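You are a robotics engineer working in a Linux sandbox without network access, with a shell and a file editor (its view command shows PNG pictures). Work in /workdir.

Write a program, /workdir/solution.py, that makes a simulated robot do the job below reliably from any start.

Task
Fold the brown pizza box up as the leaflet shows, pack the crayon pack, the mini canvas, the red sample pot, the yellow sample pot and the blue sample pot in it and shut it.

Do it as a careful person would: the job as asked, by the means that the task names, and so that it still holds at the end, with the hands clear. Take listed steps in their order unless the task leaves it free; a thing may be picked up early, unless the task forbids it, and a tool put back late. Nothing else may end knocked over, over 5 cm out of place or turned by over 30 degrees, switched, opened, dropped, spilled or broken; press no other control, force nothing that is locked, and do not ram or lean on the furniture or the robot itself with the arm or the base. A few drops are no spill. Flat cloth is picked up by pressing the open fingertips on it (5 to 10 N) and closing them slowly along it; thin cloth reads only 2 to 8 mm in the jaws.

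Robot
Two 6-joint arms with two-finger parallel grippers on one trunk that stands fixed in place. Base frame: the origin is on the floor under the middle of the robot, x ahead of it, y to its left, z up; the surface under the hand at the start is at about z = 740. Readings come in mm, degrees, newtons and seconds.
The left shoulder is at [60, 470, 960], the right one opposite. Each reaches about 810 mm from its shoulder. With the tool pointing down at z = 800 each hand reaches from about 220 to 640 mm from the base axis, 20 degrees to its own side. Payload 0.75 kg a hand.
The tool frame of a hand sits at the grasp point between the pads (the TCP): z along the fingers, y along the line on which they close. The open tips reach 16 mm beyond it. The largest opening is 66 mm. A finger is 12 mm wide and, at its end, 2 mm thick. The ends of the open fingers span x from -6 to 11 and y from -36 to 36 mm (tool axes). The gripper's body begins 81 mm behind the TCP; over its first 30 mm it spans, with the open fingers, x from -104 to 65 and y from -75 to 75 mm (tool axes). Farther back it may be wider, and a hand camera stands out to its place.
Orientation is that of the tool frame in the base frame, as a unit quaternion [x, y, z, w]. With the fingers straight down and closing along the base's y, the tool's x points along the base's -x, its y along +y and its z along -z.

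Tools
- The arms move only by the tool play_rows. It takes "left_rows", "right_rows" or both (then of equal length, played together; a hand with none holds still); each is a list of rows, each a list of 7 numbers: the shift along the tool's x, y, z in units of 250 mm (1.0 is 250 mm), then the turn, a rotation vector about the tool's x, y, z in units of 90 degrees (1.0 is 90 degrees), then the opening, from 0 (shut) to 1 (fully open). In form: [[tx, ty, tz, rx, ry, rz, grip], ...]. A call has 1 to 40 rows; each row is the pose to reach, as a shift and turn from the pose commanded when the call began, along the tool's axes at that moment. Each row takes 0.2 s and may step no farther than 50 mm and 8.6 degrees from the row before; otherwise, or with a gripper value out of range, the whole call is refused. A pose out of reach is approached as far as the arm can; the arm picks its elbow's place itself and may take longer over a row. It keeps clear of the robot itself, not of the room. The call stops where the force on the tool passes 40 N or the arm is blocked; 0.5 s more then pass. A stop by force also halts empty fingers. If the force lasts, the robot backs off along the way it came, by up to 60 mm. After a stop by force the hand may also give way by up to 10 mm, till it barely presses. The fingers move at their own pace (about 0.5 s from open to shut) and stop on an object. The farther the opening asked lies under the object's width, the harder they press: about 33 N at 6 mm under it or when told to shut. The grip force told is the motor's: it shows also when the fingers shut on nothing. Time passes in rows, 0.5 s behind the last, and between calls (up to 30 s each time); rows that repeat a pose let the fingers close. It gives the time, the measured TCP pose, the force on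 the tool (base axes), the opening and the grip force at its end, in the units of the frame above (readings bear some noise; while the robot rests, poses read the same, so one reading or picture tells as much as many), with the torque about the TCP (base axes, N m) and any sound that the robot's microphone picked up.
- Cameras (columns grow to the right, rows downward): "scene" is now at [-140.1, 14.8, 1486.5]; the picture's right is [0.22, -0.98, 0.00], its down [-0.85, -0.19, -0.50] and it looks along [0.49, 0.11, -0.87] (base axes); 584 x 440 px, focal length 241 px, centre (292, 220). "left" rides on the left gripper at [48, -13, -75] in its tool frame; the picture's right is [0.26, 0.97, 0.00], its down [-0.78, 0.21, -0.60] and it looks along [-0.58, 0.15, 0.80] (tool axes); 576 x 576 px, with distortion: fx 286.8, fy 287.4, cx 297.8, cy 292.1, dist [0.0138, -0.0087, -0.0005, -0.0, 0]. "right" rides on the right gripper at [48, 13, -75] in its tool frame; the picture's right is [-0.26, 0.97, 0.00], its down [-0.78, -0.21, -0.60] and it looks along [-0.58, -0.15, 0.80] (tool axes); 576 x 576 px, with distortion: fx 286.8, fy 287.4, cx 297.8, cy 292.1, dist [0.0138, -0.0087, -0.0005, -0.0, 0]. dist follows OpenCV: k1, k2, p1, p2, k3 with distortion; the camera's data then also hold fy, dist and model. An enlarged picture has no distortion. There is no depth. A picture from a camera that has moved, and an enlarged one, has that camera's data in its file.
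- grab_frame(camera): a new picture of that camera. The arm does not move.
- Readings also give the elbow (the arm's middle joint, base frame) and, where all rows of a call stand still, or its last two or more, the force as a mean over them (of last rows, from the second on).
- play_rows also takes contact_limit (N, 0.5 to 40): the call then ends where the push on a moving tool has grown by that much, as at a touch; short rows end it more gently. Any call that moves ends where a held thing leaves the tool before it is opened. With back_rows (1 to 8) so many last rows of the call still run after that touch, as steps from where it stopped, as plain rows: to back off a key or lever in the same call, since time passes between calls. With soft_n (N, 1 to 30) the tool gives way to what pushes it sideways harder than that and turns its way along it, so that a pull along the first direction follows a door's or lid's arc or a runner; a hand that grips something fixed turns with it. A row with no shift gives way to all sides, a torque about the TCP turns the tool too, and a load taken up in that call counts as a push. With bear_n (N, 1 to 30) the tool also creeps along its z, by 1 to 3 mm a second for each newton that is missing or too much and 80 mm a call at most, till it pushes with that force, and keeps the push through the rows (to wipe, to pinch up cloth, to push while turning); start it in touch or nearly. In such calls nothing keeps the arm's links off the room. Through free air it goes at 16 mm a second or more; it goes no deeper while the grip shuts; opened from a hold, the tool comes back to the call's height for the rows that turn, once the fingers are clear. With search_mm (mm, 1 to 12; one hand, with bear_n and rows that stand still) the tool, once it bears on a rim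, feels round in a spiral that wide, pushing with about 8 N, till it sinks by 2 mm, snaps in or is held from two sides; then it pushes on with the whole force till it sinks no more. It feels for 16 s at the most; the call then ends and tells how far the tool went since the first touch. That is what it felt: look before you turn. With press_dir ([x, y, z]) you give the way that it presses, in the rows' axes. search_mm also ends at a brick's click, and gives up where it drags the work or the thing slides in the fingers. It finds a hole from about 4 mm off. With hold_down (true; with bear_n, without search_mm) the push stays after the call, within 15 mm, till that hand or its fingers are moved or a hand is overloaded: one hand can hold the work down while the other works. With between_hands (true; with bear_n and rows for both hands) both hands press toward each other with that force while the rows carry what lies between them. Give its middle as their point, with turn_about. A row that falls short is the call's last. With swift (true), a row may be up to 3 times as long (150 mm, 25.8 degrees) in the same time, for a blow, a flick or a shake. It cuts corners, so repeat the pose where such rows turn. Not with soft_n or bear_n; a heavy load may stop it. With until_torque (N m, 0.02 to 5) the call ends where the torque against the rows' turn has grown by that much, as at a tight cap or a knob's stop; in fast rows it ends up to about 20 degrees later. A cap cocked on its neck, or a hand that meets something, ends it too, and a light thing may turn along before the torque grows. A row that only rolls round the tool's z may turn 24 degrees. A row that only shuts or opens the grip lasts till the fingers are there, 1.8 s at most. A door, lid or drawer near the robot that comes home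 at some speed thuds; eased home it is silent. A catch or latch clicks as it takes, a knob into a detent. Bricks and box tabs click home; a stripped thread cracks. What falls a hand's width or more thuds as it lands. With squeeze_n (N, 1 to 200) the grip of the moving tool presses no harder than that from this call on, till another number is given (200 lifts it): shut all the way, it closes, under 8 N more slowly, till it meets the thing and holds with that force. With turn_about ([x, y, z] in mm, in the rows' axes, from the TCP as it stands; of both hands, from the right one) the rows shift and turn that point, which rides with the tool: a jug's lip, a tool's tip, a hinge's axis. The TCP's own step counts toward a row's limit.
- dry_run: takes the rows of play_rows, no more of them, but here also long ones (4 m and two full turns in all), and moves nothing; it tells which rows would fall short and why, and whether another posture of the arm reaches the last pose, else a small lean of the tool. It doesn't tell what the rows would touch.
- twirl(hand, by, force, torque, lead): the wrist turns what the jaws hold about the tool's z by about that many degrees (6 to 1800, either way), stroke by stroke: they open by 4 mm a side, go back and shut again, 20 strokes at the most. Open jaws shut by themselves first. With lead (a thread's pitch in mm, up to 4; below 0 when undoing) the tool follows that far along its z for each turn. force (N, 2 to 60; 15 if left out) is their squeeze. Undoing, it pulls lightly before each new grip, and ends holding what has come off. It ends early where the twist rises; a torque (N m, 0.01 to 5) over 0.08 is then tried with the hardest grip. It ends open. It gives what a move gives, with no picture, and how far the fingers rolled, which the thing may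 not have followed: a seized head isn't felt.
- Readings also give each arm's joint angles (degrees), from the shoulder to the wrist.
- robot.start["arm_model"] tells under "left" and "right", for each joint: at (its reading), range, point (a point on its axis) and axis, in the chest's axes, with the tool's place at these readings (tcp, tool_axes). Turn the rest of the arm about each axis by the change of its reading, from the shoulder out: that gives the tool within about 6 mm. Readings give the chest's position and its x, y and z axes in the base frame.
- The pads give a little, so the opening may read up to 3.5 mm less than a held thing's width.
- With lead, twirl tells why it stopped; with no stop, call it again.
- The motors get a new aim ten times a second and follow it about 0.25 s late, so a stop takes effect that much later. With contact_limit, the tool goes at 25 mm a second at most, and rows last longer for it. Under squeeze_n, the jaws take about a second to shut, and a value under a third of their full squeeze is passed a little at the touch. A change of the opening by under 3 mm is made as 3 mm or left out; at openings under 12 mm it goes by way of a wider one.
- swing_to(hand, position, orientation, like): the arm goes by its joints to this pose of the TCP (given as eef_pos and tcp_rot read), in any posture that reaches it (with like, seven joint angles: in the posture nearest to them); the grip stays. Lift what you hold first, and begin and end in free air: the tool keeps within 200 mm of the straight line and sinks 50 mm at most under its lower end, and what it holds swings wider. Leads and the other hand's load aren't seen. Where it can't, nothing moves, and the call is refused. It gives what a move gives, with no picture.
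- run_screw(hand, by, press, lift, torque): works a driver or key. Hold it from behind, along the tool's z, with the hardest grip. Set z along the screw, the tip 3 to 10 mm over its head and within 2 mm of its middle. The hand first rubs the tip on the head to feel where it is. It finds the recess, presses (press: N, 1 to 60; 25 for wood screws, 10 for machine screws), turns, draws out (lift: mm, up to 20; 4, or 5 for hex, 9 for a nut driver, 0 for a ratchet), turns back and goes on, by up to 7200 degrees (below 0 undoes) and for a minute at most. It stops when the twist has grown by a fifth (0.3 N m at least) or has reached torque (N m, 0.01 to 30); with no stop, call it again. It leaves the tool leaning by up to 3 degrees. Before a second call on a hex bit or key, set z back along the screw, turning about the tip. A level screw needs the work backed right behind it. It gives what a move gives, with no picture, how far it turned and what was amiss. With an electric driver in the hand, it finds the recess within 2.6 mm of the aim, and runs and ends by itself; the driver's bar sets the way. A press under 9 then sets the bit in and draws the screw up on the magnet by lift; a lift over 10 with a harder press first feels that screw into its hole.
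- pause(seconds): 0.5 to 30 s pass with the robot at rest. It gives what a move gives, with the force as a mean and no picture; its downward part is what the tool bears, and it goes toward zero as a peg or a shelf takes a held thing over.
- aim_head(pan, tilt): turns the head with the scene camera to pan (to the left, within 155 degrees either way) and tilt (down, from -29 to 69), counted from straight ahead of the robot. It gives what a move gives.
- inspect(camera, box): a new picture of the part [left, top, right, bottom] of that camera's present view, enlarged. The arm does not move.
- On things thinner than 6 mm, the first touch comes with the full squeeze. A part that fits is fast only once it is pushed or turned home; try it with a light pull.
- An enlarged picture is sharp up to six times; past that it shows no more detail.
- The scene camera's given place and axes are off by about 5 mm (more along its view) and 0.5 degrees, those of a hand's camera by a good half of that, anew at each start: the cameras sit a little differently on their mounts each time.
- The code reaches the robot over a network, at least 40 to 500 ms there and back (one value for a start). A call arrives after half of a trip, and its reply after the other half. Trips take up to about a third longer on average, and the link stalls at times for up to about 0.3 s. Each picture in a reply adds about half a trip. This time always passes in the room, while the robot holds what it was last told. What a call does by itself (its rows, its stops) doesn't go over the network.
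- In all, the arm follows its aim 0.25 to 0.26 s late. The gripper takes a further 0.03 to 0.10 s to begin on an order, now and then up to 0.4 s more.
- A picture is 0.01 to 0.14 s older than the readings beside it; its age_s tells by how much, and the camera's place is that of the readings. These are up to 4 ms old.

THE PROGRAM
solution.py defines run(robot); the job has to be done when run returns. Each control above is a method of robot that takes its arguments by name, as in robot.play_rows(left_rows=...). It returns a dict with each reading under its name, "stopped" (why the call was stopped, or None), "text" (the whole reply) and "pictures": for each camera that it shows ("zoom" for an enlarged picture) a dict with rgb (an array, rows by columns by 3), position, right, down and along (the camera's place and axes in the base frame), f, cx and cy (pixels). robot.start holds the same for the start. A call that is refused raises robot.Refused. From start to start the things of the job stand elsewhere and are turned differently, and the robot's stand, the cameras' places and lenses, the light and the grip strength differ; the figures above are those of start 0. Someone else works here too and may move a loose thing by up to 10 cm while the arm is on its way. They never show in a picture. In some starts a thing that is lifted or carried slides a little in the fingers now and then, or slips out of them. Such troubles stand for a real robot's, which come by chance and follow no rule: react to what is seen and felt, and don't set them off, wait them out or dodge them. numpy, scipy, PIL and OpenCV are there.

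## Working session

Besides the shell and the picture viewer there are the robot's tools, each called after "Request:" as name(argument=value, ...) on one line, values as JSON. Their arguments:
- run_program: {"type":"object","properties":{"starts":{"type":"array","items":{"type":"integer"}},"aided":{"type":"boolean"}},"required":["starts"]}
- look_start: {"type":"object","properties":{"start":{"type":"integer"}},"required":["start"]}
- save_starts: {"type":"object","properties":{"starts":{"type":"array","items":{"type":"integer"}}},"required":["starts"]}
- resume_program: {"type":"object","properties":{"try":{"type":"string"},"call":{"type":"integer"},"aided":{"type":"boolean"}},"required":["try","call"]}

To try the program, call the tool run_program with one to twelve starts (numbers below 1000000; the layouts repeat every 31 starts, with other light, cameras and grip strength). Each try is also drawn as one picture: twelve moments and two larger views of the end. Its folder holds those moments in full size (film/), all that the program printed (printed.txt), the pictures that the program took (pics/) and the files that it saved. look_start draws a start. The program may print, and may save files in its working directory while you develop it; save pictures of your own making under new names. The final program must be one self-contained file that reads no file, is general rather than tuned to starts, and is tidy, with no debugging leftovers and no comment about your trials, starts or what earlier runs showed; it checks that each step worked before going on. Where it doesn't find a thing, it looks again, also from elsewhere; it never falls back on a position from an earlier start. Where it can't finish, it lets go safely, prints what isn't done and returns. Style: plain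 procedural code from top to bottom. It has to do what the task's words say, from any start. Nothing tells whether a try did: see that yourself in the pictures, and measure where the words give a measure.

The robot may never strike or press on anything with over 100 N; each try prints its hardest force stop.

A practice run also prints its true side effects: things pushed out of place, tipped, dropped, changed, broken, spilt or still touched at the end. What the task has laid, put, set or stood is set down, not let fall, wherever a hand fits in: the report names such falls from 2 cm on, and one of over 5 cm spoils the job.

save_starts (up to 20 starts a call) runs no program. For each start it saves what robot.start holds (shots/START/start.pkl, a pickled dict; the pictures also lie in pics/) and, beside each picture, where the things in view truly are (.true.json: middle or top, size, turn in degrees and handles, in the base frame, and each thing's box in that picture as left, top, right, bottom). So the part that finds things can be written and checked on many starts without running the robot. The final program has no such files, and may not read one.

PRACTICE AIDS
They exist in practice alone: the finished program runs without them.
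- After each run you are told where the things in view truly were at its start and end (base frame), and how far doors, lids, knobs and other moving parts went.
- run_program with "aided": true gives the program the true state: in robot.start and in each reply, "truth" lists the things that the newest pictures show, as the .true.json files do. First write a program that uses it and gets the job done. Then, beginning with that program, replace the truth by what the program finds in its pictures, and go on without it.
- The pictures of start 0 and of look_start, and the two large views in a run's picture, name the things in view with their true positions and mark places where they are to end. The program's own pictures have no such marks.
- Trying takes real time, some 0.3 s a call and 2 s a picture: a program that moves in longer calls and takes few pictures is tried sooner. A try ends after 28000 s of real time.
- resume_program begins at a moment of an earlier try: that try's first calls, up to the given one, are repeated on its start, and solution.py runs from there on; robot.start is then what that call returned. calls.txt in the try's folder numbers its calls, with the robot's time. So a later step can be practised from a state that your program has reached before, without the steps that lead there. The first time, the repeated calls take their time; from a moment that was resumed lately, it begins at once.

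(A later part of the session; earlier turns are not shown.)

```bash
cd /workdir; cat src/c_see.py
```

```text
# ---------------------------------------------------------------- the card

CARD = 1.6
NEAR, FAR = -1, 1
END = {NEAR: 'near', FAR: 'far'}


def mirrored(half):
    return half + [(-u, v) for u, v in half[::-1]]


def card_panels():
    """Each panel's parent, a point on its crease, the way it leads off and its outline, all in the flat blank."""
    panels = {
        'base': (None, None, None, mirrored([(91, -94.6), (91, 94.6)])),
        'front': ('base', (0, -94.6), (0, -1), mirrored([(90.5, -146.6), (90.5, -94.6)])),
        'top': ('front', (0, -146.6), (0, -1), mirrored([(89, -151.5), (89, -146.6)])),
        'inner': ('top', (0, -151.5), (0, -1),
                  mirrored([(32.5, -201), (34.5, -203), (65.5, -203), (67.5, -201), (85, -201), (88, -151.5)])),
        'back': ('base', (0, 94.6), (0, 1), mirrored([(90.5, 94.6), (90.5, 146.6)])),
        'lid': ('back', (0, 146.6), (0, 1), mirrored([(87.5, 146.6), (87.5, 328.8)])),
        'flap': ('lid', (0, 328.8), (0, 1), mirrored([(82.5, 328.8), (71.5, 373)]))}
    for s, end in END.items():
        def own(outline):
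            return [(s * u, v) for u, v in outline][::s]
        panels[end + ' side'] = ('base', (91 * s, 0), (s, 0), own([(91, -92.2), (142.3, -92.2), (142.3, 92.2), (91, 92.2)]))
        panels[end + ' front ear'] = (end + ' side', (0, -92.2), (0, -1),
                                      own([(92.5, -92.2), (92.5, -150.5), (131, -150.5), (141, -131), (141, -92.2)]))
        panels[end + ' back ear'] = (end + ' side', (0, 92.2), (0, 1),
                                     own([(92.5, 92.2), (141, 92.2), (141, 128.5), (131, 148), (92.5, 148)]))
        panels[end + ' wing'] = ('lid', (87.5 * s, 0), (s, 0),
                                 own([(87.5, 149), (96, 152), (105, 159), (114, 170), (123, 184), (131.5, 201),
                                      (131.5, 306.5), (87.5, 323.5)]))
    return panels


PANELS = card_panels()


def rim_points(outline, step=4.):
    """Points along an outline, and the outward direction at each."""
    points, outward = [], []
    corners = np.c_[outline, np.zeros(len(outline))]
    for a, b in zip(corners, np.roll(corners, -1, 0)):
        length = norm(b - a)
        if length > 7:
            for t in np.linspace(2.5, length - 2.5, int(length / step)):
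                points.append(a + (b - a) * t / length)
                outward.append(np.cross(b - a, UP) / length)
    return np.array(points), np.array(outward)


RIMS = {name: rim_points(panel[3]) for name, panel in PANELS.items()}
OWNER = np.concatenate([[name] * len(RIMS[name][0]) for name in PANELS])
BOUNDS = {name: ConvexHull(panel[3]).equations for name, panel in PANELS.items()}


def with_children(names):
    family = list(names)
    for name, panel in PANELS.items():
        if panel[0] in family:
            family.append(name)
    return family


def placements(box):
    """Axes and origin that take each panel from the flat blank to its place. The box is a dict of its
    x, y and yaw and of the angles of its creases."""
    placed = {'base': (rz(box['yaw']), vec(box['x'], box['y'], TABLE + CARD / 2))}
    for name, (parent, point, way, _) in list(PANELS.items())[1:]:
        R, t = placed[parent]
        if box.get(name):
            bend, point = turn(vec(way[1], -way[0], 0) * box[name]), vec(*point, 0)
            R, t = R @ bend, t + R @ (point - bend @ point)
        placed[name] = R, t
    return placed


def at_box(point):
    box = S['box']
    return rz(box['yaw']) @ vec(*point) + [box['x'], box['y'], TABLE]


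def in_box(points):
    box = S['box']
    return (points - [box['x'], box['y'], TABLE]) @ rz(box['yaw'])


def card_shapes(box, names=PANELS):
    placed = placements(box)
    return [np.array(PANELS[n][3]) @ placed[n][0][:, :2].T + placed[n][1] for n in names]


# ---------------------------------------------------------------- pictures

DECK = (175., 836.)


def block(xs, ys, zs):
    return np.array([(x, y, z) for x in xs for y in ys for z in zs], float)


BODY = [block((-24, 26), (-77, 77), (-72, -102)), block((20, 66), (-28, 28), (-68, -96)),
        block((-112, -20), (-28, 28), (-88, -142)), block((-38, 38), (-36, 36), (-100, -230))]
FINGER = np.r_[block((-4, 10), (0, 3), (16,)), block((-27, 32), (2, 26), (-46,)), block((-22, 24), (3, 29), (-75,))]


def hand_shapes(p, R, width):
    """Convex pieces that hold the two fingers and the gripper's body."""
    fingers = [(FINGER + [0, width / 2, 0]) * [1, s, 1] for s in (-1, 1)]
    return [piece @ R.T + p for piece in fingers + BODY]


def arm_shapes(hand, q, width):
    points, axes, p, R = chain(hand, q)
    ball = np.r_[26 * block((-1, 1), (-1, 1), (-1, 1)), 45 * np.eye(3), -45 * np.eye(3)]
    return hand_shapes(p, R, width) + [np.r_[a + ball, b + ball] for a, b in ((points[0], points[2]), (points[2], points[3]))]


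def colour_of(picture):
    """The picture as a pinhole camera takes it, and that camera's matrix."""
    K = np.array([[picture['f'], 0, picture['cx']], [0, picture.get('fy', picture['f']), picture['cy']], [0, 0, 1]])
    rgb = np.asarray(picture['rgb'], np.float32)
    if 'dist' in picture:
        maps = cv2.initUndistortRectifyMap(K, np.asarray(picture['dist'], float), None, K, rgb.shape[1::-1], cv2.CV_32FC1)
        rgb = cv2.remap(rgb, *maps, cv2.INTER_LINEAR, borderMode=cv2.BORDER_REPLICATE)
    return cv2.GaussianBlur(rgb, (0, 0), 0.8), K


def view_of(camera, picture):
    rgb, K = colour_of(picture)
    U, _, V = np.linalg.svd(np.c_[picture['right'], picture['down'], picture['along']])
    view = dict(camera=camera, rgb=rgb, K=K, brown=(rgb[..., 0] - rgb[..., 2]) / (rgb.sum(2) + 30), light=rgb.mean(2),
                given=(U @ V, np.array(picture['position'], float)),
                joints={h: read_joints(h) for h in HANDS}, width={h: opening(h) for h in HANDS})
    if camera in HANDS:
        p, R = forward(camera, view['joints'][camera])
        view['given'] = R.T @ view['given'][0], R.T @ (view['given'][1] - p)
    locate(view, S['offset'], S['mount'])
    view['hidden'] = hidden_in(view)
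    return view


def locate(view, offset, mount):
    """Put the view's camera where the calibration has it."""
    camera = view['camera']
    R, t = view['given']
    R, t = R @ turn(mount[camera][:3]), t + mount[camera][3:]
    if camera in HANDS:
        p, Q = forward(camera, view['joints'][camera] + offset[camera])
        R, t = Q @ R, p + Q @ t
    view['R'], view['t'] = R, t


def project(view, points):
    local = (points - view['t']) @ view['R']
    return (local / np.maximum(local[..., 2:], 1e-3)) @ view['K'][:2].T


def rays_through(view, pixels):
    return np.c_[pixels, np.ones(len(pixels))] @ np.linalg.inv(view['K']).T @ view['R'].T


def on_level(view, pixels, z):
    """Where the rays through these pixels meet a level plane."""
    rays = rays_through(view, pixels)
    return view['t'] + rays * (z - view['t'][2]) / np.minimum(rays[:, 2:], -1e-3)


def paint(view, shapes, solid=False, shrink=1):
    """Mask of flat outlines, or of the hulls of point sets."""
    rows, columns = view['light'].shape
    mask = np.zeros((rows // shrink, columns // shrink), np.uint8)
    for shape in shapes:
        depth = (shape - view['t']) @ view['R'][:, 2] - 8
        if depth.min() < 0:
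            count = len(shape)
            pairs = [(i, j) for i in range(count) for j in range(count)] if solid else [(i, (i + 1) % count) for i in range(count)]
            kept = []
            for i, j in pairs:
                if depth[i] >= 0:
                    kept.append(shape[i])
                if depth[i] * depth[j] < 0:
                    kept.append(shape[i] + (shape[j] - shape[i]) * depth[i] / (depth[i] - depth[j]))
            if not kept:
                continue
            shape = np.array(kept)
        outline = np.round(((project(view, shape) + 0.5) / shrink - 0.5) * 8).astype(np.int32)
        cv2.fillPoly(mask, [cv2.convexHull(outline) if solid else outline], 1, shift=3)
    return mask


def hidden_in(view):
    """Where the robot's own parts may hide the table."""
    shapes = [block((-100, DECK[0]), (-700, 700), (DECK[1], DECK[1] - 30))]
    for h in HANDS:
        pieces = arm_shapes(h, view['joints'][h] + S['offset'][h], view['width'][h])
        shapes += pieces[:2] if h == view['camera'] else pieces
    size = 17 if view['camera'] in HANDS else int(view['K'][0, 0] / 130) * 2 + 3
    return cv2.dilate(paint(view, shapes, True), np.ones((size, size), np.uint8))


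def sample(image, pixels, outside=None):
    x, y = pixels[..., 0].astype(np.float32), pixels[..., 1].astype(np.float32)
    if outside is None:
        return cv2.remap(image, x, y, cv2.INTER_LINEAR, borderMode=cv2.BORDER_REPLICATE)
    return cv2.remap(image, x, y, cv2.INTER_NEAREST, borderMode=cv2.BORDER_CONSTANT, borderValue=outside)


def rim_in_place(box):
    """The rim points of all panels, with the outward direction and the panel's normal at each."""
    placed = placements(box)
    points = np.concatenate([RIMS[n][0] @ R.T + t for n, (R, t) in placed.items()])
    outward = np.concatenate([RIMS[n][1] @ R.T for n, (R, t) in placed.items()])
    normal = np.concatenate([np.tile(R[:, 2], (len(RIMS[n][0]), 1)) for n, (R, t) in placed.items()])
    return points + 0.3 * outward, outward, normal


def first_hit(view, box, pixels):
    """Depth and normal of the nearest panel behind each pixel."""
    rays = rays_through(view, pixels)
    depth, normal = np.full(len(rays), np.inf), np.zeros((len(rays), 3))
    for name, (R, t) in placements(box).items():
        eye, way = (view['t'] - t) @ R, rays @ R
        far = -eye[2] / (way[:, 2] + 1e-12)
        flat = eye[:2] + far[:, None] * way[:, :2]
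        hit = (far > 0) & (far < depth) & (flat @ BOUNDS[name][:, :2].T < -BOUNDS[name][:, 2]).all(1)
        depth[hit], normal[hit] = far[hit], R[:, 2]
    return depth, normal


def edge_profiles(view, box, reach):
    """For each rim point that should show as an edge, how much of an edge the picture has across it, up to
    reach pixels to either side. Against the table the card is browner; against itself it is shaded differently."""
    points, outward, normal = rim_in_place(box)
    at = project(view, points)
    along = project(view, points + 0.3 * np.cross(normal, outward)) - at
    length = norm(along, axis=1)
    across = along[:, ::-1] * [1, -1] / (length[:, None] + 1e-9)
    across *= np.sign(((project(view, points + 0.3 * outward) - at) * across).sum(1))[:, None]
    shift = normal * CARD / 2 * np.sign(((project(view, points + normal) - at) * across).sum(1))[:, None]
    at = project(view, points + shift)
    around = at[:, None] + across[:, None] * vec(0, 3, 6, -3)[:, None]
    own_depth = (points - view['t']) @ view['R'][:, 2]
    index = np.flatnonzero((sample(view['hidden'], around, 1) == 0).all(1) & (own_depth > 30))
    depth, behind = first_hit(view, box, around[index].reshape(-1, 2))
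    depth, behind = depth.reshape(-1, 4), behind.reshape(-1, 4, 3)
    outline = np.isinf(depth[:, 1:3]).all(1)
    inner = np.isfinite(depth[:, 1:3]).all(1) & (abs((behind[:, 1] * behind[:, 3]).sum(1)) < 0.9)
    shows = (depth[:, 0] > own_depth[index] - 4) & np.isfinite(depth[:, 3]) & (outline | inner)
    index, outline = index[shows], outline[shows]
    steps = np.arange(-reach - 1.5, reach + 1.6, 0.5)
    strength = np.zeros((len(index), len(steps) - 6))
    if len(index):
        line = at[index, None] + across[index, None] * steps[:, None]
        brown, light, hidden = sample(view['brown'], line), sample(view['light'], line), sample(view['hidden'], line, 1)
        browner = (brown[:, :-6] - brown[:, 6:]) * (light[:, 6:] > 0.6 * light[:, :-6]) / 0.07
        shaded = abs(np.log((light[:, :-6] + 5) / (light[:, 6:] + 5))) / 0.2
        strength = np.where(outline[:, None], browner, shaded) * (hidden[:, :-6] + hidden[:, 6:] == 0)
    return dict(index=index, outline=outline, shift=shift[index], at=at[index], across=across[index],
                span=np.minimum(length[index] * 13, 6), steps=steps[3:-3], strength=strength)


def match_edges(view, box, reach, among=None):
    """Find the card's edges near the expected ones. Gives the rim points' numbers, their shifts to the face that
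    makes the edge, the pixels found and the directions searched, scaled by their weight."""
    e = edge_profiles(view, box, reach)
    wanted = np.ones(len(e['index']), bool) if among is None else among[e['index']]
    view['expected'] = (wanted & e['outline']).sum()
    strength = e['strength']
    best, peak = strength.argmax(1), strength.max(1)
    weight = np.clip(strength - 0.6 * peak[:, None], 0, None) * (abs(np.arange(len(e['steps'])) - best[:, None]) < 5)
    found = e['at'] + e['across'] * ((weight * e['steps']).sum(1) / (weight.sum(1) + 1e-9))[:, None]
    good = wanted & (peak > 0.5)
    return e['index'][good], e['shift'][good], found[good], (e['across'] * np.where(e['outline'], 1, 0.4)[:, None])[good]


def misfit(view, points, match):
    index, shift, found, across = match
    return ((project(view, points[index] + shift) - found) * across).sum(1)


def solve(residuals, x, prior, spread, scale, rounds=3):
    """Robust least squares with a prior. Gives the solution, its covariance and the residuals."""
    x = np.array(x, float)
    for k in range(rounds):
        r = residuals(x)
        if k == 0:
            J = np.array([(residuals(x + step) - r) / 0.01 for step in 0.01 * np.eye(len(x))]).T
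        weight = 1 / (1 + (r / scale) ** 2) ** 2 / (2 * scale) ** 2
        information = J.T @ (J * weight[:, None]) + np.diag(1 / spread ** 2)
        x -= np.linalg.solve(information, J.T @ (weight * r) + (x - prior) / spread ** 2)
    return x, np.linalg.inv(information), residuals(x)


GRID = 4.
GRID_X, GRID_Y = np.arange(-150, 1100, GRID), np.arange(-650, 1100, GRID)
POSE = ('x', 'y', 'yaw')


def from_above(view, image, xs, ys, z=TABLE):
    """The picture laid out on a level plane, and where that plane is seen."""
    points = np.stack(np.meshgrid(xs, ys, [z], indexing='ij'), -1)[:, :, 0]
    pixels = project(view, points)
    return sample(image, pixels), sample(view['hidden'], pixels, 1) == 0


def slopes(image):
    return np.dstack(np.gradient(image)).astype(np.float32)


def search_card(view, box, turns, within=2000., blur=1.5):
    """The box moved and turned to where its silhouette fits the brown edges best."""
    brown, seen = from_above(view, view['brown'], GRID_X, GRID_Y)
    edges = slopes(cv2.GaussianBlur(brown, (0, 0), 0.8))
    strength = norm(edges, axis=2, keepdims=True)
    edges *= np.minimum(strength, 0.025) / (strength + 1e-6) * cv2.erode(seen.astype(np.uint8), np.ones((5, 5), np.uint8))[..., None]
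    best = -1, box
    for extra in turns:
        turned = dict(box, yaw=box['yaw'] + extra)
        shadows = [view['t'][:2] + (s - view['t'])[:, :2] * (TABLE - view['t'][2]) / (s - view['t'])[:, 2:] for s in card_shapes(turned)]
        low = np.concatenate(shadows).min(0) - 20
        mask = np.zeros(((np.concatenate(shadows).max(0) + 20 - low) / GRID).astype(int), np.uint8)
        for shadow in shadows:
            cv2.fillPoly(mask, [np.round((shadow - low)[:, ::-1] / GRID * 8).astype(np.int32)], 1, shift=3)
        score = cv2.matchTemplate(edges, slopes(cv2.GaussianBlur(mask.astype(np.float32), (0, 0), blur)), cv2.TM_CCORR)
        dx, dy = GRID_X[:score.shape[0]] - low[0], GRID_Y[:score.shape[1]] - low[1]
        score *= np.hypot(dx[:, None], dy) < within
        i, j = np.unravel_index(score.argmax(), score.shape)
        if score[i, j] > best[0]:
            best = score[i, j], dict(turned, x=box['x'] + dx[i], y=box['y'] + dy[j])
    return best[1]


def match_freely(view, box, reaches):
    """Match the outline while the camera may be anywhere near its place. Gives the match, or None if it is poor."""
    R, t = view['R'], view['t']
    points = rim_in_place(box)[0]
    middle = vec(box['x'], box['y'], TABLE)

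    def residuals(x):
        view['R'], view['t'] = turn(x[:3]) @ R, middle + turn(x[:3]) @ (t - middle) + x[3:]
        return misfit(view, points, match)
    x = np.zeros(6)
    for reach in reaches:
        match = match_edges(view, box, reach)
        if len(match[0]) < 30:
            break
        x, _, r = solve(residuals, x, 0 * x, vec(3, 3, 3, 15, 15, 15), max(0.5, reach / 4))
    view['R'], view['t'] = R, t
    if len(match[0]) < 30 or (abs(r) < 0.8).sum() < max(50, 0.55 * view['expected']):
        return None
    return [part[abs(r) < 1] for part in match]


def grab(camera):
    return view_of(camera, call('grab_frame', camera=camera)['pictures'][camera])


def enlarge(points, margin=25.):
    """An enlarged picture from the scene camera that shows these points."""
    whole = S['whole']
    locate(whole, S['offset'], S['mount'])
    pixels = project(whole, (np.asarray(points)[:, None] + block((-margin, margin), (-margin, margin), (0,))).reshape(-1, 3))
    size = vec(*whole['light'].shape[::-1])
    span = size * np.clip((np.ptp(pixels, axis=0) / size).max(), 1 / 6, 1)
    low = np.clip((pixels.min(0) + pixels.max(0) - span) / 2, 0, size - span)
    reply = call('inspect', camera='scene', box=[int(round(a)) for a in (*low, *(low + span))])
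    return view_of('scene', reply['pictures']['zoom'])


def fit_box(views, box, spreads, reaches, among=None):
    """Fit the box's figures named in spreads. Gives the box, the share of its outline found and how sure the fit is."""
    names = list(spreads)
    prior = vec(*[box.get(n, 0.) for n in names])

    def residuals(x):
        points = rim_in_place(dict(box, **dict(zip(names, x))))[0]
        return np.concatenate([misfit(view, points, match) for view, match in zip(views, matches)])
    x = prior
    for reach in reaches:
        box = dict(box, **dict(zip(names, x)))
        matches = [match_edges(view, box, reach * (1 if view['camera'] == 'scene' else 1.5), among) for view in views]
        x, covariance, r = solve(residuals, x, prior, vec(*spreads.values()), max(0.8, reach / 3))
    on_outline = np.concatenate([norm(match[3], axis=1) > 0.7 for match in matches])
    share = (on_outline & (abs(r) < 2)).sum() / max(30, sum(view['expected'] for view in views))
    return dict(box, **dict(zip(names, x))), share, np.sqrt(np.diag(covariance))


def agreement(views, box):
    total = 0
    for view in views:
        e = edge_profiles(view, box, 1.5 if view['camera'] == 'scene' else 3)
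        total += (e['span'] * (np.clip(e['strength'].max(1), 0, 1) - np.where(e['outline'], 0.55, 0.4))).sum()
    return total


def measure_box(views, box, loose, stray):
    if stray:
        box = search_card(views[0], box, range(-int(4 + stray / 6), int(5 + stray / 6), 2), stray, 0.8)
    place = dict(x=10., y=10., yaw=3.)
    box = fit_box(views, box, place, (8, 5, 3), ~np.isin(OWNER, with_children(loose)))[0]
    for name in loose * min(2, len(loose)):
        box[name] = max(np.arange(0, 125, 2.5), key=lambda angle: agreement(views, dict(box, **{name: angle})))
    bent = {name: 2. for name in PANELS if box.get(name)}
    return fit_box(views, box, dict(place, **bent), (4, 3, 3))
```

```bash
cd /workdir; cat src/d_things.py src/e_clear.py src/f_look.py
```

```text
# ---------------------------------------------------------------- the things, the leaflet and the table

GREY, GREEN, TEAL, CARDBOARD = (0, 0), (-0.35, -0.1), (-0.9, 0.05), (0.25, -0.35)
RED, ORANGE, YELLOW, BLUE, VIOLET = (0.7, 0.05), (0.45, -0.4), (0.15, -0.7), (-0.25, 0.6), (0.15, 0.55)
STRIPES = [(x - 3.2, x + 3.2, -39, 17, hue) for x, hue in
           zip(np.linspace(-17, 17, 6), (RED, ORANGE, YELLOW, (-0.5, -0.3), BLUE, VIOLET))]
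THINGS = {
    'crayon pack': dict(size=(50, 92, 17), look=(50, 92, GREEN, STRIPES)),
    'mini canvas': dict(size=(51, 76, 16), look=(57, 82, GREY, [
        (-25.5, 25.5, -38, 38, (0.55, -0.35)), (-25.5, 25.5, -18, -2, (-0.55, 0)), (-25.5, 25.5, -2, 24, (0.2, -0.55))])),
    'red sample pot': dict(size=(34, 34, 19), look=(30, 30, GREY, [(10.7, RED)])),
    'yellow sample pot': dict(size=(34, 34, 19), look=(30, 30, GREY, [(10.7, YELLOW)])),
    'blue sample pot': dict(size=(34, 34, 19), look=(30, 30, GREY, [(10.7, BLUE)]))}
LEAFLET = dict(size=(180, 420, 265), lean=0.53, drawn_at=45.,
               look=(110, 400, GREY, [(-40, 40, -137, -69, CARDBOARD), (-30, 30, 62, 144, CARDBOARD)]))


def is_round(name):
    return 'pot' in name


def print_of(look, cell):
    """Hues (log red over green, log blue over green) of a print: a ground with discs and rectangles on it."""
    width, length, ground, patches = look
    x, y = [(np.arange(4 * round(size / cell)) - 2 * round(size / cell) + 0.5) * cell / 4 for size in (width, length)]
    x, y = np.meshgrid(x, y, indexing='ij')
    hues = np.tile(np.float32(ground), x.shape + (1,))
    for *shape, hue in patches:
        hues[np.hypot(x, y) < shape[0] if len(shape) == 1 else (x > shape[0]) & (x < shape[1]) & (y > shape[2]) & (y < shape[3])] = hue
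    return cv2.GaussianBlur(cv2.resize(hues, None, fx=0.25, fy=0.25, interpolation=cv2.INTER_AREA), (0, 0), 0.7)


def find_print(view, look, z, middle, within, turns, cell, allowed=None):
    """Where on a level plane the picture is most like a print. Gives the likeness, the place and the turn."""
    if 'hues' not in view:
        logs = np.log(view['rgb'] + 12)
        view['hues'] = np.dstack([logs[..., 0] - logs[..., 1], logs[..., 2] - logs[..., 1]])
    wanted = print_of(look, cell)
    count = int(within / cell)
    xs, ys = [(np.arange(size + 2 * count) - count - (size - 1) / 2) * cell for size in wanted.shape[:2]]
    grid = np.stack(np.meshgrid(xs, ys, [0.], indexing='ij'), -1)[:, :, 0]
    shifts = np.stack(np.meshgrid(*[np.arange(-count, count + 1) * cell] * 2, [0.], indexing='ij'), -1)[:, :, 0]
    origin, best = vec(middle[0], middle[1], z), (0., vec(*middle[:2]), 0.)
    for yaw in turns:
        pixels = project(view, grid @ rz(yaw).T + origin)
        hues = sample(view['hues'], pixels, 0) if cell > 2.5 else sample(view['hues'], pixels)
        hues[sample(view['hidden'], pixels, 1) > 0] = 0
        score = cv2.matchTemplate(hues, wanted, cv2.TM_CCOEFF_NORMED)
        score *= np.clip(cv2.matchTemplate(hues, wanted, cv2.TM_CCOEFF) / wanted.var((0, 1)).sum() / wanted[..., 0].size / 0.12, 0, 1)
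        places = shifts @ rz(yaw).T + origin
        if allowed:
            score *= allowed(places)
        i, j = np.unravel_index(score.argmax(), score.shape)
        if score[i, j] > best[0]:
            best = float(score[i, j]), places[i, j, :2], float(yaw)
    return best


def distance_to(name, place, points):
    """How far level points lie outside a thing that stands at this place."""
    local = (points[..., :2] - place[:2]) @ rz(place[2])[:2, :2]
    half = vec(*THINGS[name]['size'][:2]) / 2
    if is_round(name):
        return norm(local, axis=-1) - half[0]
    beyond = abs(local) - half
    return norm(np.maximum(beyond, 0), axis=-1) + np.minimum(beyond.max(-1), 0)


def spot(view, name, middle, within, lift=0., others=()):
    """A thing's x, y and turn, or None if it is not seen within that distance of the middle."""
    look, z = THINGS[name]['look'], TABLE + THINGS[name]['size'][2] + lift

    def allowed(places):
        return np.all([distance_to(other, place, places) > 8 for other, place in others], axis=0)
    turns = [0.] if is_round(name) else np.arange(0, 360, 10.)
    score, at, yaw = find_print(view, look, z, middle, within, turns, 2 if is_round(name) else 3, allowed if others else None)
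    for step, cell in ((2.5, 1.5), (0.7, 0.6)):
        score, at, yaw = find_print(view, look, z, at, 3 * cell, [0.] if is_round(name) else yaw + step * np.arange(-3, 4), cell)
    log('spot', view['camera'], name, score, at, yaw)
    return vec(*at, yaw) if score > (0.8 if is_round(name) else 0.7) else None


def find_leaflet(view):
    """The middle of the leaflet's foot and its turn, from the two drawings in its bottom row."""
    z = TABLE + LEAFLET['drawn_at']
    score, at, yaw = find_print(view, LEAFLET['look'], z, (650, 200), 330, np.arange(-16, 17, 2.), 4)
    score, at, yaw = find_print(view, LEAFLET['look'], z, at, 8, yaw + np.arange(-2, 2.1, 0.5), 2)
    log('leaflet', score)
    return vec(*(at - rz(yaw)[:2, 0] * LEAFLET['drawn_at'] * LEAFLET['lean']), yaw + 1.5) if score > 0.6 else None


def find_table(view):
    """The table's near edge (x) and right edge (y), or the limit of what is seen of it."""
    def edge(light, seen, positions, default):
        step = np.where(seen[4:] & seen[:-4], np.log((light[4:] + 5) / (light[:-4] + 5)), 0)
        step = np.percentile(step, 65, axis=1)
        return positions[2:-2][step.argmax()] if step.max() > 0.3 else default
    xs, ys = np.arange(250, 600, 2.), np.arange(-600, S['box']['y'] - 100, 2.)
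    light, seen = from_above(view, view['light'], xs, ys)
    right = edge(light.T, seen.T, ys, -400.)
    xs, ys = np.arange(150, S['box']['x'], 2.), np.arange(right + 10, right + 800, 4.)
    light, seen = from_above(view, view['light'], xs, ys)
    near = max(edge(light, seen, xs, 0.), xs[(seen.mean(1) > 0.4).argmax()] - 8)
    return min(near, np.concatenate(card_shapes(S['box']))[:, 0].min()), right


# ---------------------------------------------------------------- keeping clear

PARK = {'left': (vec(290, 560, 990), DOWN), 'right': (vec(290, -450, 990), DOWN)}


def skin(piece, step):
    """Points all over the surface of a convex piece."""
    points = []
    for a, b, c in piece[ConvexHull(piece, qhull_options='QJ').simplices]:
        n = int(2 * max(norm(b - a), norm(c - a), norm(c - b)) / step) + 1
        points += [a + (b - a) * i / n + (c - a) * j / n for i in range(n + 1) for j in range(n + 1 - i)]
    points = np.array(points)
    return np.r_[piece, points[np.unique(np.round(points / step), axis=0, return_index=True)[1]]]


def solid_of(name):
    width, length, height = THINGS[name]['size']
    if is_round(name):
        return np.array([rz(a) @ vec(width / 2, 0, z) for a in range(0, 360, 20) for z in (0, height)])
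    return block((-width / 2, width / 2), (-length / 2, length / 2), (0, height))


BODY_SKIN = np.concatenate([skin(piece, 20) for piece in BODY])
FINGER_SKIN = skin(FINGER, 7)
THING_SKIN = {name: skin(solid_of(name), 5) for name in THINGS}
PANEL_SKIN = {name: np.r_[RIMS[name][0], skin(np.c_[panel[3], np.zeros(len(panel[3]))], 12)] for name, panel in PANELS.items()}


def hand_points(p, R, width):
    finger = FINGER_SKIN + [0, width / 2, 0]
    return np.r_[finger, finger * [1, -1, 1], BODY_SKIN] @ R.T + p


def arm_points(hand, q, width):
    points, axes, p, R = chain(hand, q)
    forearm = np.linspace(points[2], points[3], 9)[:, None] + 42 * np.r_[np.eye(3), -np.eye(3)]
    return np.r_[hand_points(p, R, width), forearm.reshape(-1, 3)]


def thing_points(name, place):
    return THING_SKIN[name] @ rz(place[2]).T + [place[0], place[1], TABLE]


def obstacles(hand, but=None):
    """What stands up from the table and may be moved: card, things and the other arm."""
    other = HANDS[hand == 'left']
    points = [arm_points(other, S['aim'][other], S['grip'][other])]
    points += [thing_points(name, place) for name, place in S['things'].items() if name != but]
    if 'box' in S:
        points += [PANEL_SKIN[name] @ R.T + t for name, (R, t) in placements(S['box']).items()]
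    points = np.concatenate(points)
    return cKDTree(points[points[:, 2] > TABLE + 5])


def off_leaflet(points):
    if S['leaflet'] is None:
        return np.full(len(points), 99.)
    depth, width, height = LEAFLET['size']
    x, y, z = ((points - [*S['leaflet'][:2], TABLE]) @ rz(S['leaflet'][2])).T
    return np.max([(LEAFLET['lean'] * z - x) / np.hypot(1, LEAFLET['lean']), abs(y) - width / 2, z - height, x - depth], 0)


def off_deck(points):
    return np.maximum(points[:, 0] - DECK[0], points[:, 2] - DECK[1])


def clearance(points, tree, enough=40.):
    """The least distance from the points to the loose obstacles, the leaflet and the robot's deck."""
    return min(tree.query(points, distance_upper_bound=enough)[0].min(), off_leaflet(points).min(), off_deck(points).min(), enough)


def leg(hand, q0, q1):
    """Joint angles, a row apart, that take the TCP along a straight line if they can."""
    p0, p1 = forward(hand, q0)[0], forward(hand, q1)[0]
    count = 4
    while True:
        shares = np.arange(count + 1)[:, None] / count
        track = list(q0 + shares * (q1 - q0))
        straight = [inverse(hand, p0 + t * (p1 - p0), forward(hand, q)[1]) for t, q in zip(shares, track)]
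        if all(joint_room(q) > 0 and abs(q - plain).max() < 30 for q, plain in zip(straight, track)):
            track = straight
        poses = [forward(hand, q) for q in track]
        stride = max(max(norm(b[0] - a[0]) / 40, norm(turn_of(a[1].T @ b[1])) / 7) for a, b in zip(poses, poses[1:]))
        if stride <= 1:
            return [0.7 * track[0] + 0.3 * track[1]] + track[1:]
        count = int(count * stride) + 1


def travel(hand, p, R, grip=None, *_):
    """Go to a pose in free air by the lowest way that keeps clear of everything."""
    grip = S['grip'][hand] if grip is None else grip
    tree, start, goal = obstacles(hand), S['aim'][hand], inverse(hand, p, R)
    if joint_room(goal) < 0:
        raise Hitch('a place is out of the %s arm\'s reach' % hand)

    def room(q):
        points = arm_points(hand, q, max(grip, S['grip'][hand]))
        if S['load'] is not None:
            at, axes = forward(hand, q)
            points = np.r_[points, S['load'] @ axes.T + at]
        return min(clearance(points, tree), points[:, 2].min() - TABLE)
    need, ends, best = min(25, room(start), room(goal)) - 3, (forward(hand, start), (p, R)), (-np.inf, None)
    for rise, back in [(None, 0)] + [(rise, back) for rise in (0, 40, 90, 150, 220) for back in (0, 80)]:
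        stations = [start, goal]
        if rise is not None:
            level = max(at[2] for at, _ in ends) + rise
            stations[1:1] = [inverse(hand, vec(*at[:2], level) - back * unit((at - shoulder(hand)) * [1, 1, 0]), axes) for at, axes in ends]
        if min(map(joint_room, stations[1:])) < 0:
            continue
        track = [q for a, b in zip(stations, stations[1:]) if abs(a - b).max() > 0.01 or rise is None for q in leg(hand, a, b)]
        least = min(room(q) for a, b in zip([start] + track, track) for q in (b, (a + b) / 2)) if track else -np.inf
        if least > best[0]:
            best = least, track
        if least >= need:
            break
    log('  travel', hand, rise, back, len(best[1]), 'need', need, 'got', best[0]) if best[0] < max(need, 8) or (rise or 0) > 40 else None
    if best[0] < min(need, 6):
        raise Hitch('there is no clear way for the %s hand' % hand)
    S['pinned'].pop(hand, None)
    play({hand: [(q, grip, np.zeros(3)) for q in best[1]]})


def lift_off(hand):
    """Take the push off, loosen the fingers and rise clear."""
    S['pinned'].pop(hand, None)
    p, R = pose(hand)
    rise = min(80, TABLE + 150 - p[2])
    if rise > 0:
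        grip = max(S['grip'][hand], opening(hand) + 12 * (opening(hand) > 1.5))
        back = np.clip(5 - reach_left(hand, p + rise * UP, R), 0, 30) * unit((shoulder(hand) - p) * [1, 1, 0])
        move(hand, (p + UP, R), (p + 3 * UP, R, grip), (p + 3 * UP, R), (p + rise * UP + back, R), step=16, squeeze_n=200)


def park(hand):
    if norm(aim(hand)[0] - PARK[hand][0]) > 30:
        lift_off(hand)
        travel(hand, *PARK[hand], 66)


# ---------------------------------------------------------------- finding the blank, calibration

def find_blank():
    """Find the flat blank with the scene camera. Gives an enlarged view of it."""
    for attempt in range(3):
        S['whole'] = grab('scene')
        S['box'] = search_card(S['whole'], dict(x=400., y=100., yaw=0.), range(-180, 180, 4))
        view = enlarge(np.concatenate(card_shapes(S['box'])))
        S['box'] = search_card(view, S['box'], range(-4, 5), 25, 0.8)
        view['match'] = match_freely(view, S['box'], (10, 6, 3, 3))
        if view['match']:
            return view
        call('aim_head', pan=30 * attempt - 15, tilt=52)
    raise GiveUp('the flat box is not to be seen')


def find_room():
    """Find the leaflet and the table's edges."""
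    for attempt in range(3):
        view = enlarge(block((230, 760), (-400, 800), (TABLE,)), 20 * attempt)
        S['table'], S['leaflet'] = find_table(view), find_leaflet(view)
        log('room', S['table'], S['leaflet'])
        if S['leaflet'] is not None:
            return
    raise GiveUp('the leaflet is not to be seen')


def viewpoints(hand):
    """Poses, as unlike each other as may be, from which the hand's camera sees much of the blank."""
    random, tree, found = np.random.default_rng(0), obstacles(hand), []
    for _ in range(3000):
        p = vec(random.uniform(280, 480), S['box']['y'] + random.uniform(-350, 300), TABLE + random.uniform(130, 260))
        target = at_box((random.uniform(-60, 60), random.uniform(-80, 200), 0))
        R = frame(target - p, rz(random.uniform(0, 360)) @ U) @ ry(15)
        q = inverse(hand, p, R)
        if joint_room(q) > 10 and reach_left(hand, p, R) > 0 and q[4] > 15 and abs(q[3]) < 60 and abs(q[5]) < 125 and R[2, 2] < -0.6:
            points = arm_points(hand, q, 66)
            if points[:, 2].min() > TABLE + 95 and clearance(points, tree, 50) == 50:
                found.append(q)
        if len(found) == 80:
            break
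    chosen = found[:1]
    while len(chosen) < min(12, len(found)):
        chosen.append(max(found, key=lambda q: min(norm((q - c) * [2, 2, 2, 1, 1, 0.6]) for c in chosen)))
    return sorted(chosen[:8], key=lambda q: q[5]) + chosen[8:]


def match_from_hand(view):
    """Match the blank in a picture from a hand whose pose may be far off."""
    box = S['box']
    seen = search_card(view, box, range(-10, 11, 2), 70, 2.5)
    swing = rz(box['yaw'] - seen['yaw'])
    view['R'], view['t'] = swing @ view['R'], swing @ (view['t'] - [seen['x'], seen['y'], 0]) + [box['x'], box['y'], 0]
    view['match'] = match_freely(view, box, (20, 14, 9, 6, 3, 3))
    return view['match']


def adjust(views):
    """Fit the blank's place, the cameras' mounts and the joints' offsets to all views at once."""
    cameras = ('scene',) + HANDS

    def unpack(x):
        return dict(zip(POSE, x)), dict(zip(HANDS, x[3:15].reshape(2, 6))), dict(zip(cameras, x[15:].reshape(3, 6)))

    def residuals(x):
        box, offset, mount = unpack(x)
        points = rim_in_place(box)[0]
        for view in views:
            locate(view, offset, mount)
        return np.concatenate([misfit(view, points, view['match']) * (3 if view['camera'] == 'scene' else 1) for view in views])
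    x = np.concatenate([[S['box'][k] for k in POSE]] + [S['offset'][h] for h in HANDS] + [S['mount'][c] for c in cameras])
    prior = np.r_[x[:3], np.zeros(30)]
    spread = np.r_[50, 50, 10, [2.] * 12, [0.4] * 3, [5.] * 3, ([0.25] * 3 + [3.] * 3) * 2]
    for scale in (30, 5, 2, 1.5):
        x, _, r = solve(residuals, x, prior, spread, scale, 2)
    before = S['offset']
    S['box'], S['offset'], S['mount'] = unpack(x)
    for h in HANDS:
        S['aim'][h] = S['aim'][h] + S['offset'][h] - before[h]
    return np.median(abs(r))


def calibrate():
    """Learn where the hands and cameras truly are from pictures of the flat blank."""
    views = [find_blank()]
    find_room()
    for hand in HANDS:
        good = 0
        for q in viewpoints(hand):
            travel(hand, *forward(hand, q))
            view = grab(hand)
            if match_from_hand(view):
                views.append(view)
                good += 1
                if good in (1, 3):
                    adjust(views)
            log('view', hand, view['expected'], view['match'] and len(view['match'][0]))
            if good == 8:
                break
        park(hand)
        if good < 4:
            raise Hitch('the %s camera does not show the flat box where it was' % hand)
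    error = adjust(views)
    last = enlarge(np.concatenate(card_shapes(S['box'])))
    still = (abs(misfit(last, rim_in_place(S['box'])[0], match_edges(last, S['box'], 4))) < 1).sum() / max(1, last['expected'])
    log('calibrated', error, still, S['box'], S['offset'], S['mount'])
    if error > 1.2 or still < 0.7:
        raise Hitch('the cameras do not agree on where the box lies')
    find_room()


# ---------------------------------------------------------------- looking at the work

def observe(*loose, hand=None):
    """Measure the box's place and the angles of the loose creases anew. Gives how far the box has moved."""
    before = S['box']
    for attempt in range(3):
        views = [enlarge(np.concatenate(card_shapes(before)), 25 + 60 * attempt)] + ([grab(hand)] if hand else [])
        for stray in (0, 30, 140):
            box, share, _ = measure_box(views, before, loose, stray)
            note(before, box, loose, share, stray)
            if share > 0.55:
                S['box'] = box
                return max(np.hypot(box['x'] - before['x'], box['y'] - before['y']), 3 * abs(box['yaw'] - before['yaw']))
        if attempt:
            for h in HANDS:
                park(h)
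            hand = None
    raise GiveUp('the box is not to be made out')


def lookouts():
    """Poses from which the hands' cameras look over the table, part by part."""
    for hand, ys in (('right', (-220, -20)), ('left', (180, 400))):
        for y in ys:
            for x in (330, 450):
                ahead = unit((vec(x, y, 0) - shoulder(hand)) * [1, 1, 0])
                yield hand, vec(x, y, TABLE + 210) - 90 * ahead, frame(-UP, np.cross(UP, ahead))


def seek(names):
    """Find things with the scene camera, and what it does not show with the hands' cameras."""
    def look_in(view, middle, within):
        for name in names:
            if name not in S['things']:
                place = spot(view, name, middle, within, 0, list(S['things'].items()))
                if place is not None:
                    S['things'][name] = place
        return all(name in S['things'] for name in names)
    if not names:
        return
    for name in names:
        S['things'].pop(name, None)
    for y in S['table'][1] + vec(230, 650):
        if look_in(enlarge([vec(470, y, TABLE)], 250), (470, y), 270):
            return
    for hand, p, R in lookouts():
        park(HANDS[hand == 'left'])
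        lift_off(hand)
        travel(hand, p, R, 66)
        if look_in(grab(hand), p - 90 * R[:, 0], 230):
            return
    raise GiveUp('the %s is not to be seen' % ' and the '.join(name for name in names if name not in S['things']))
```

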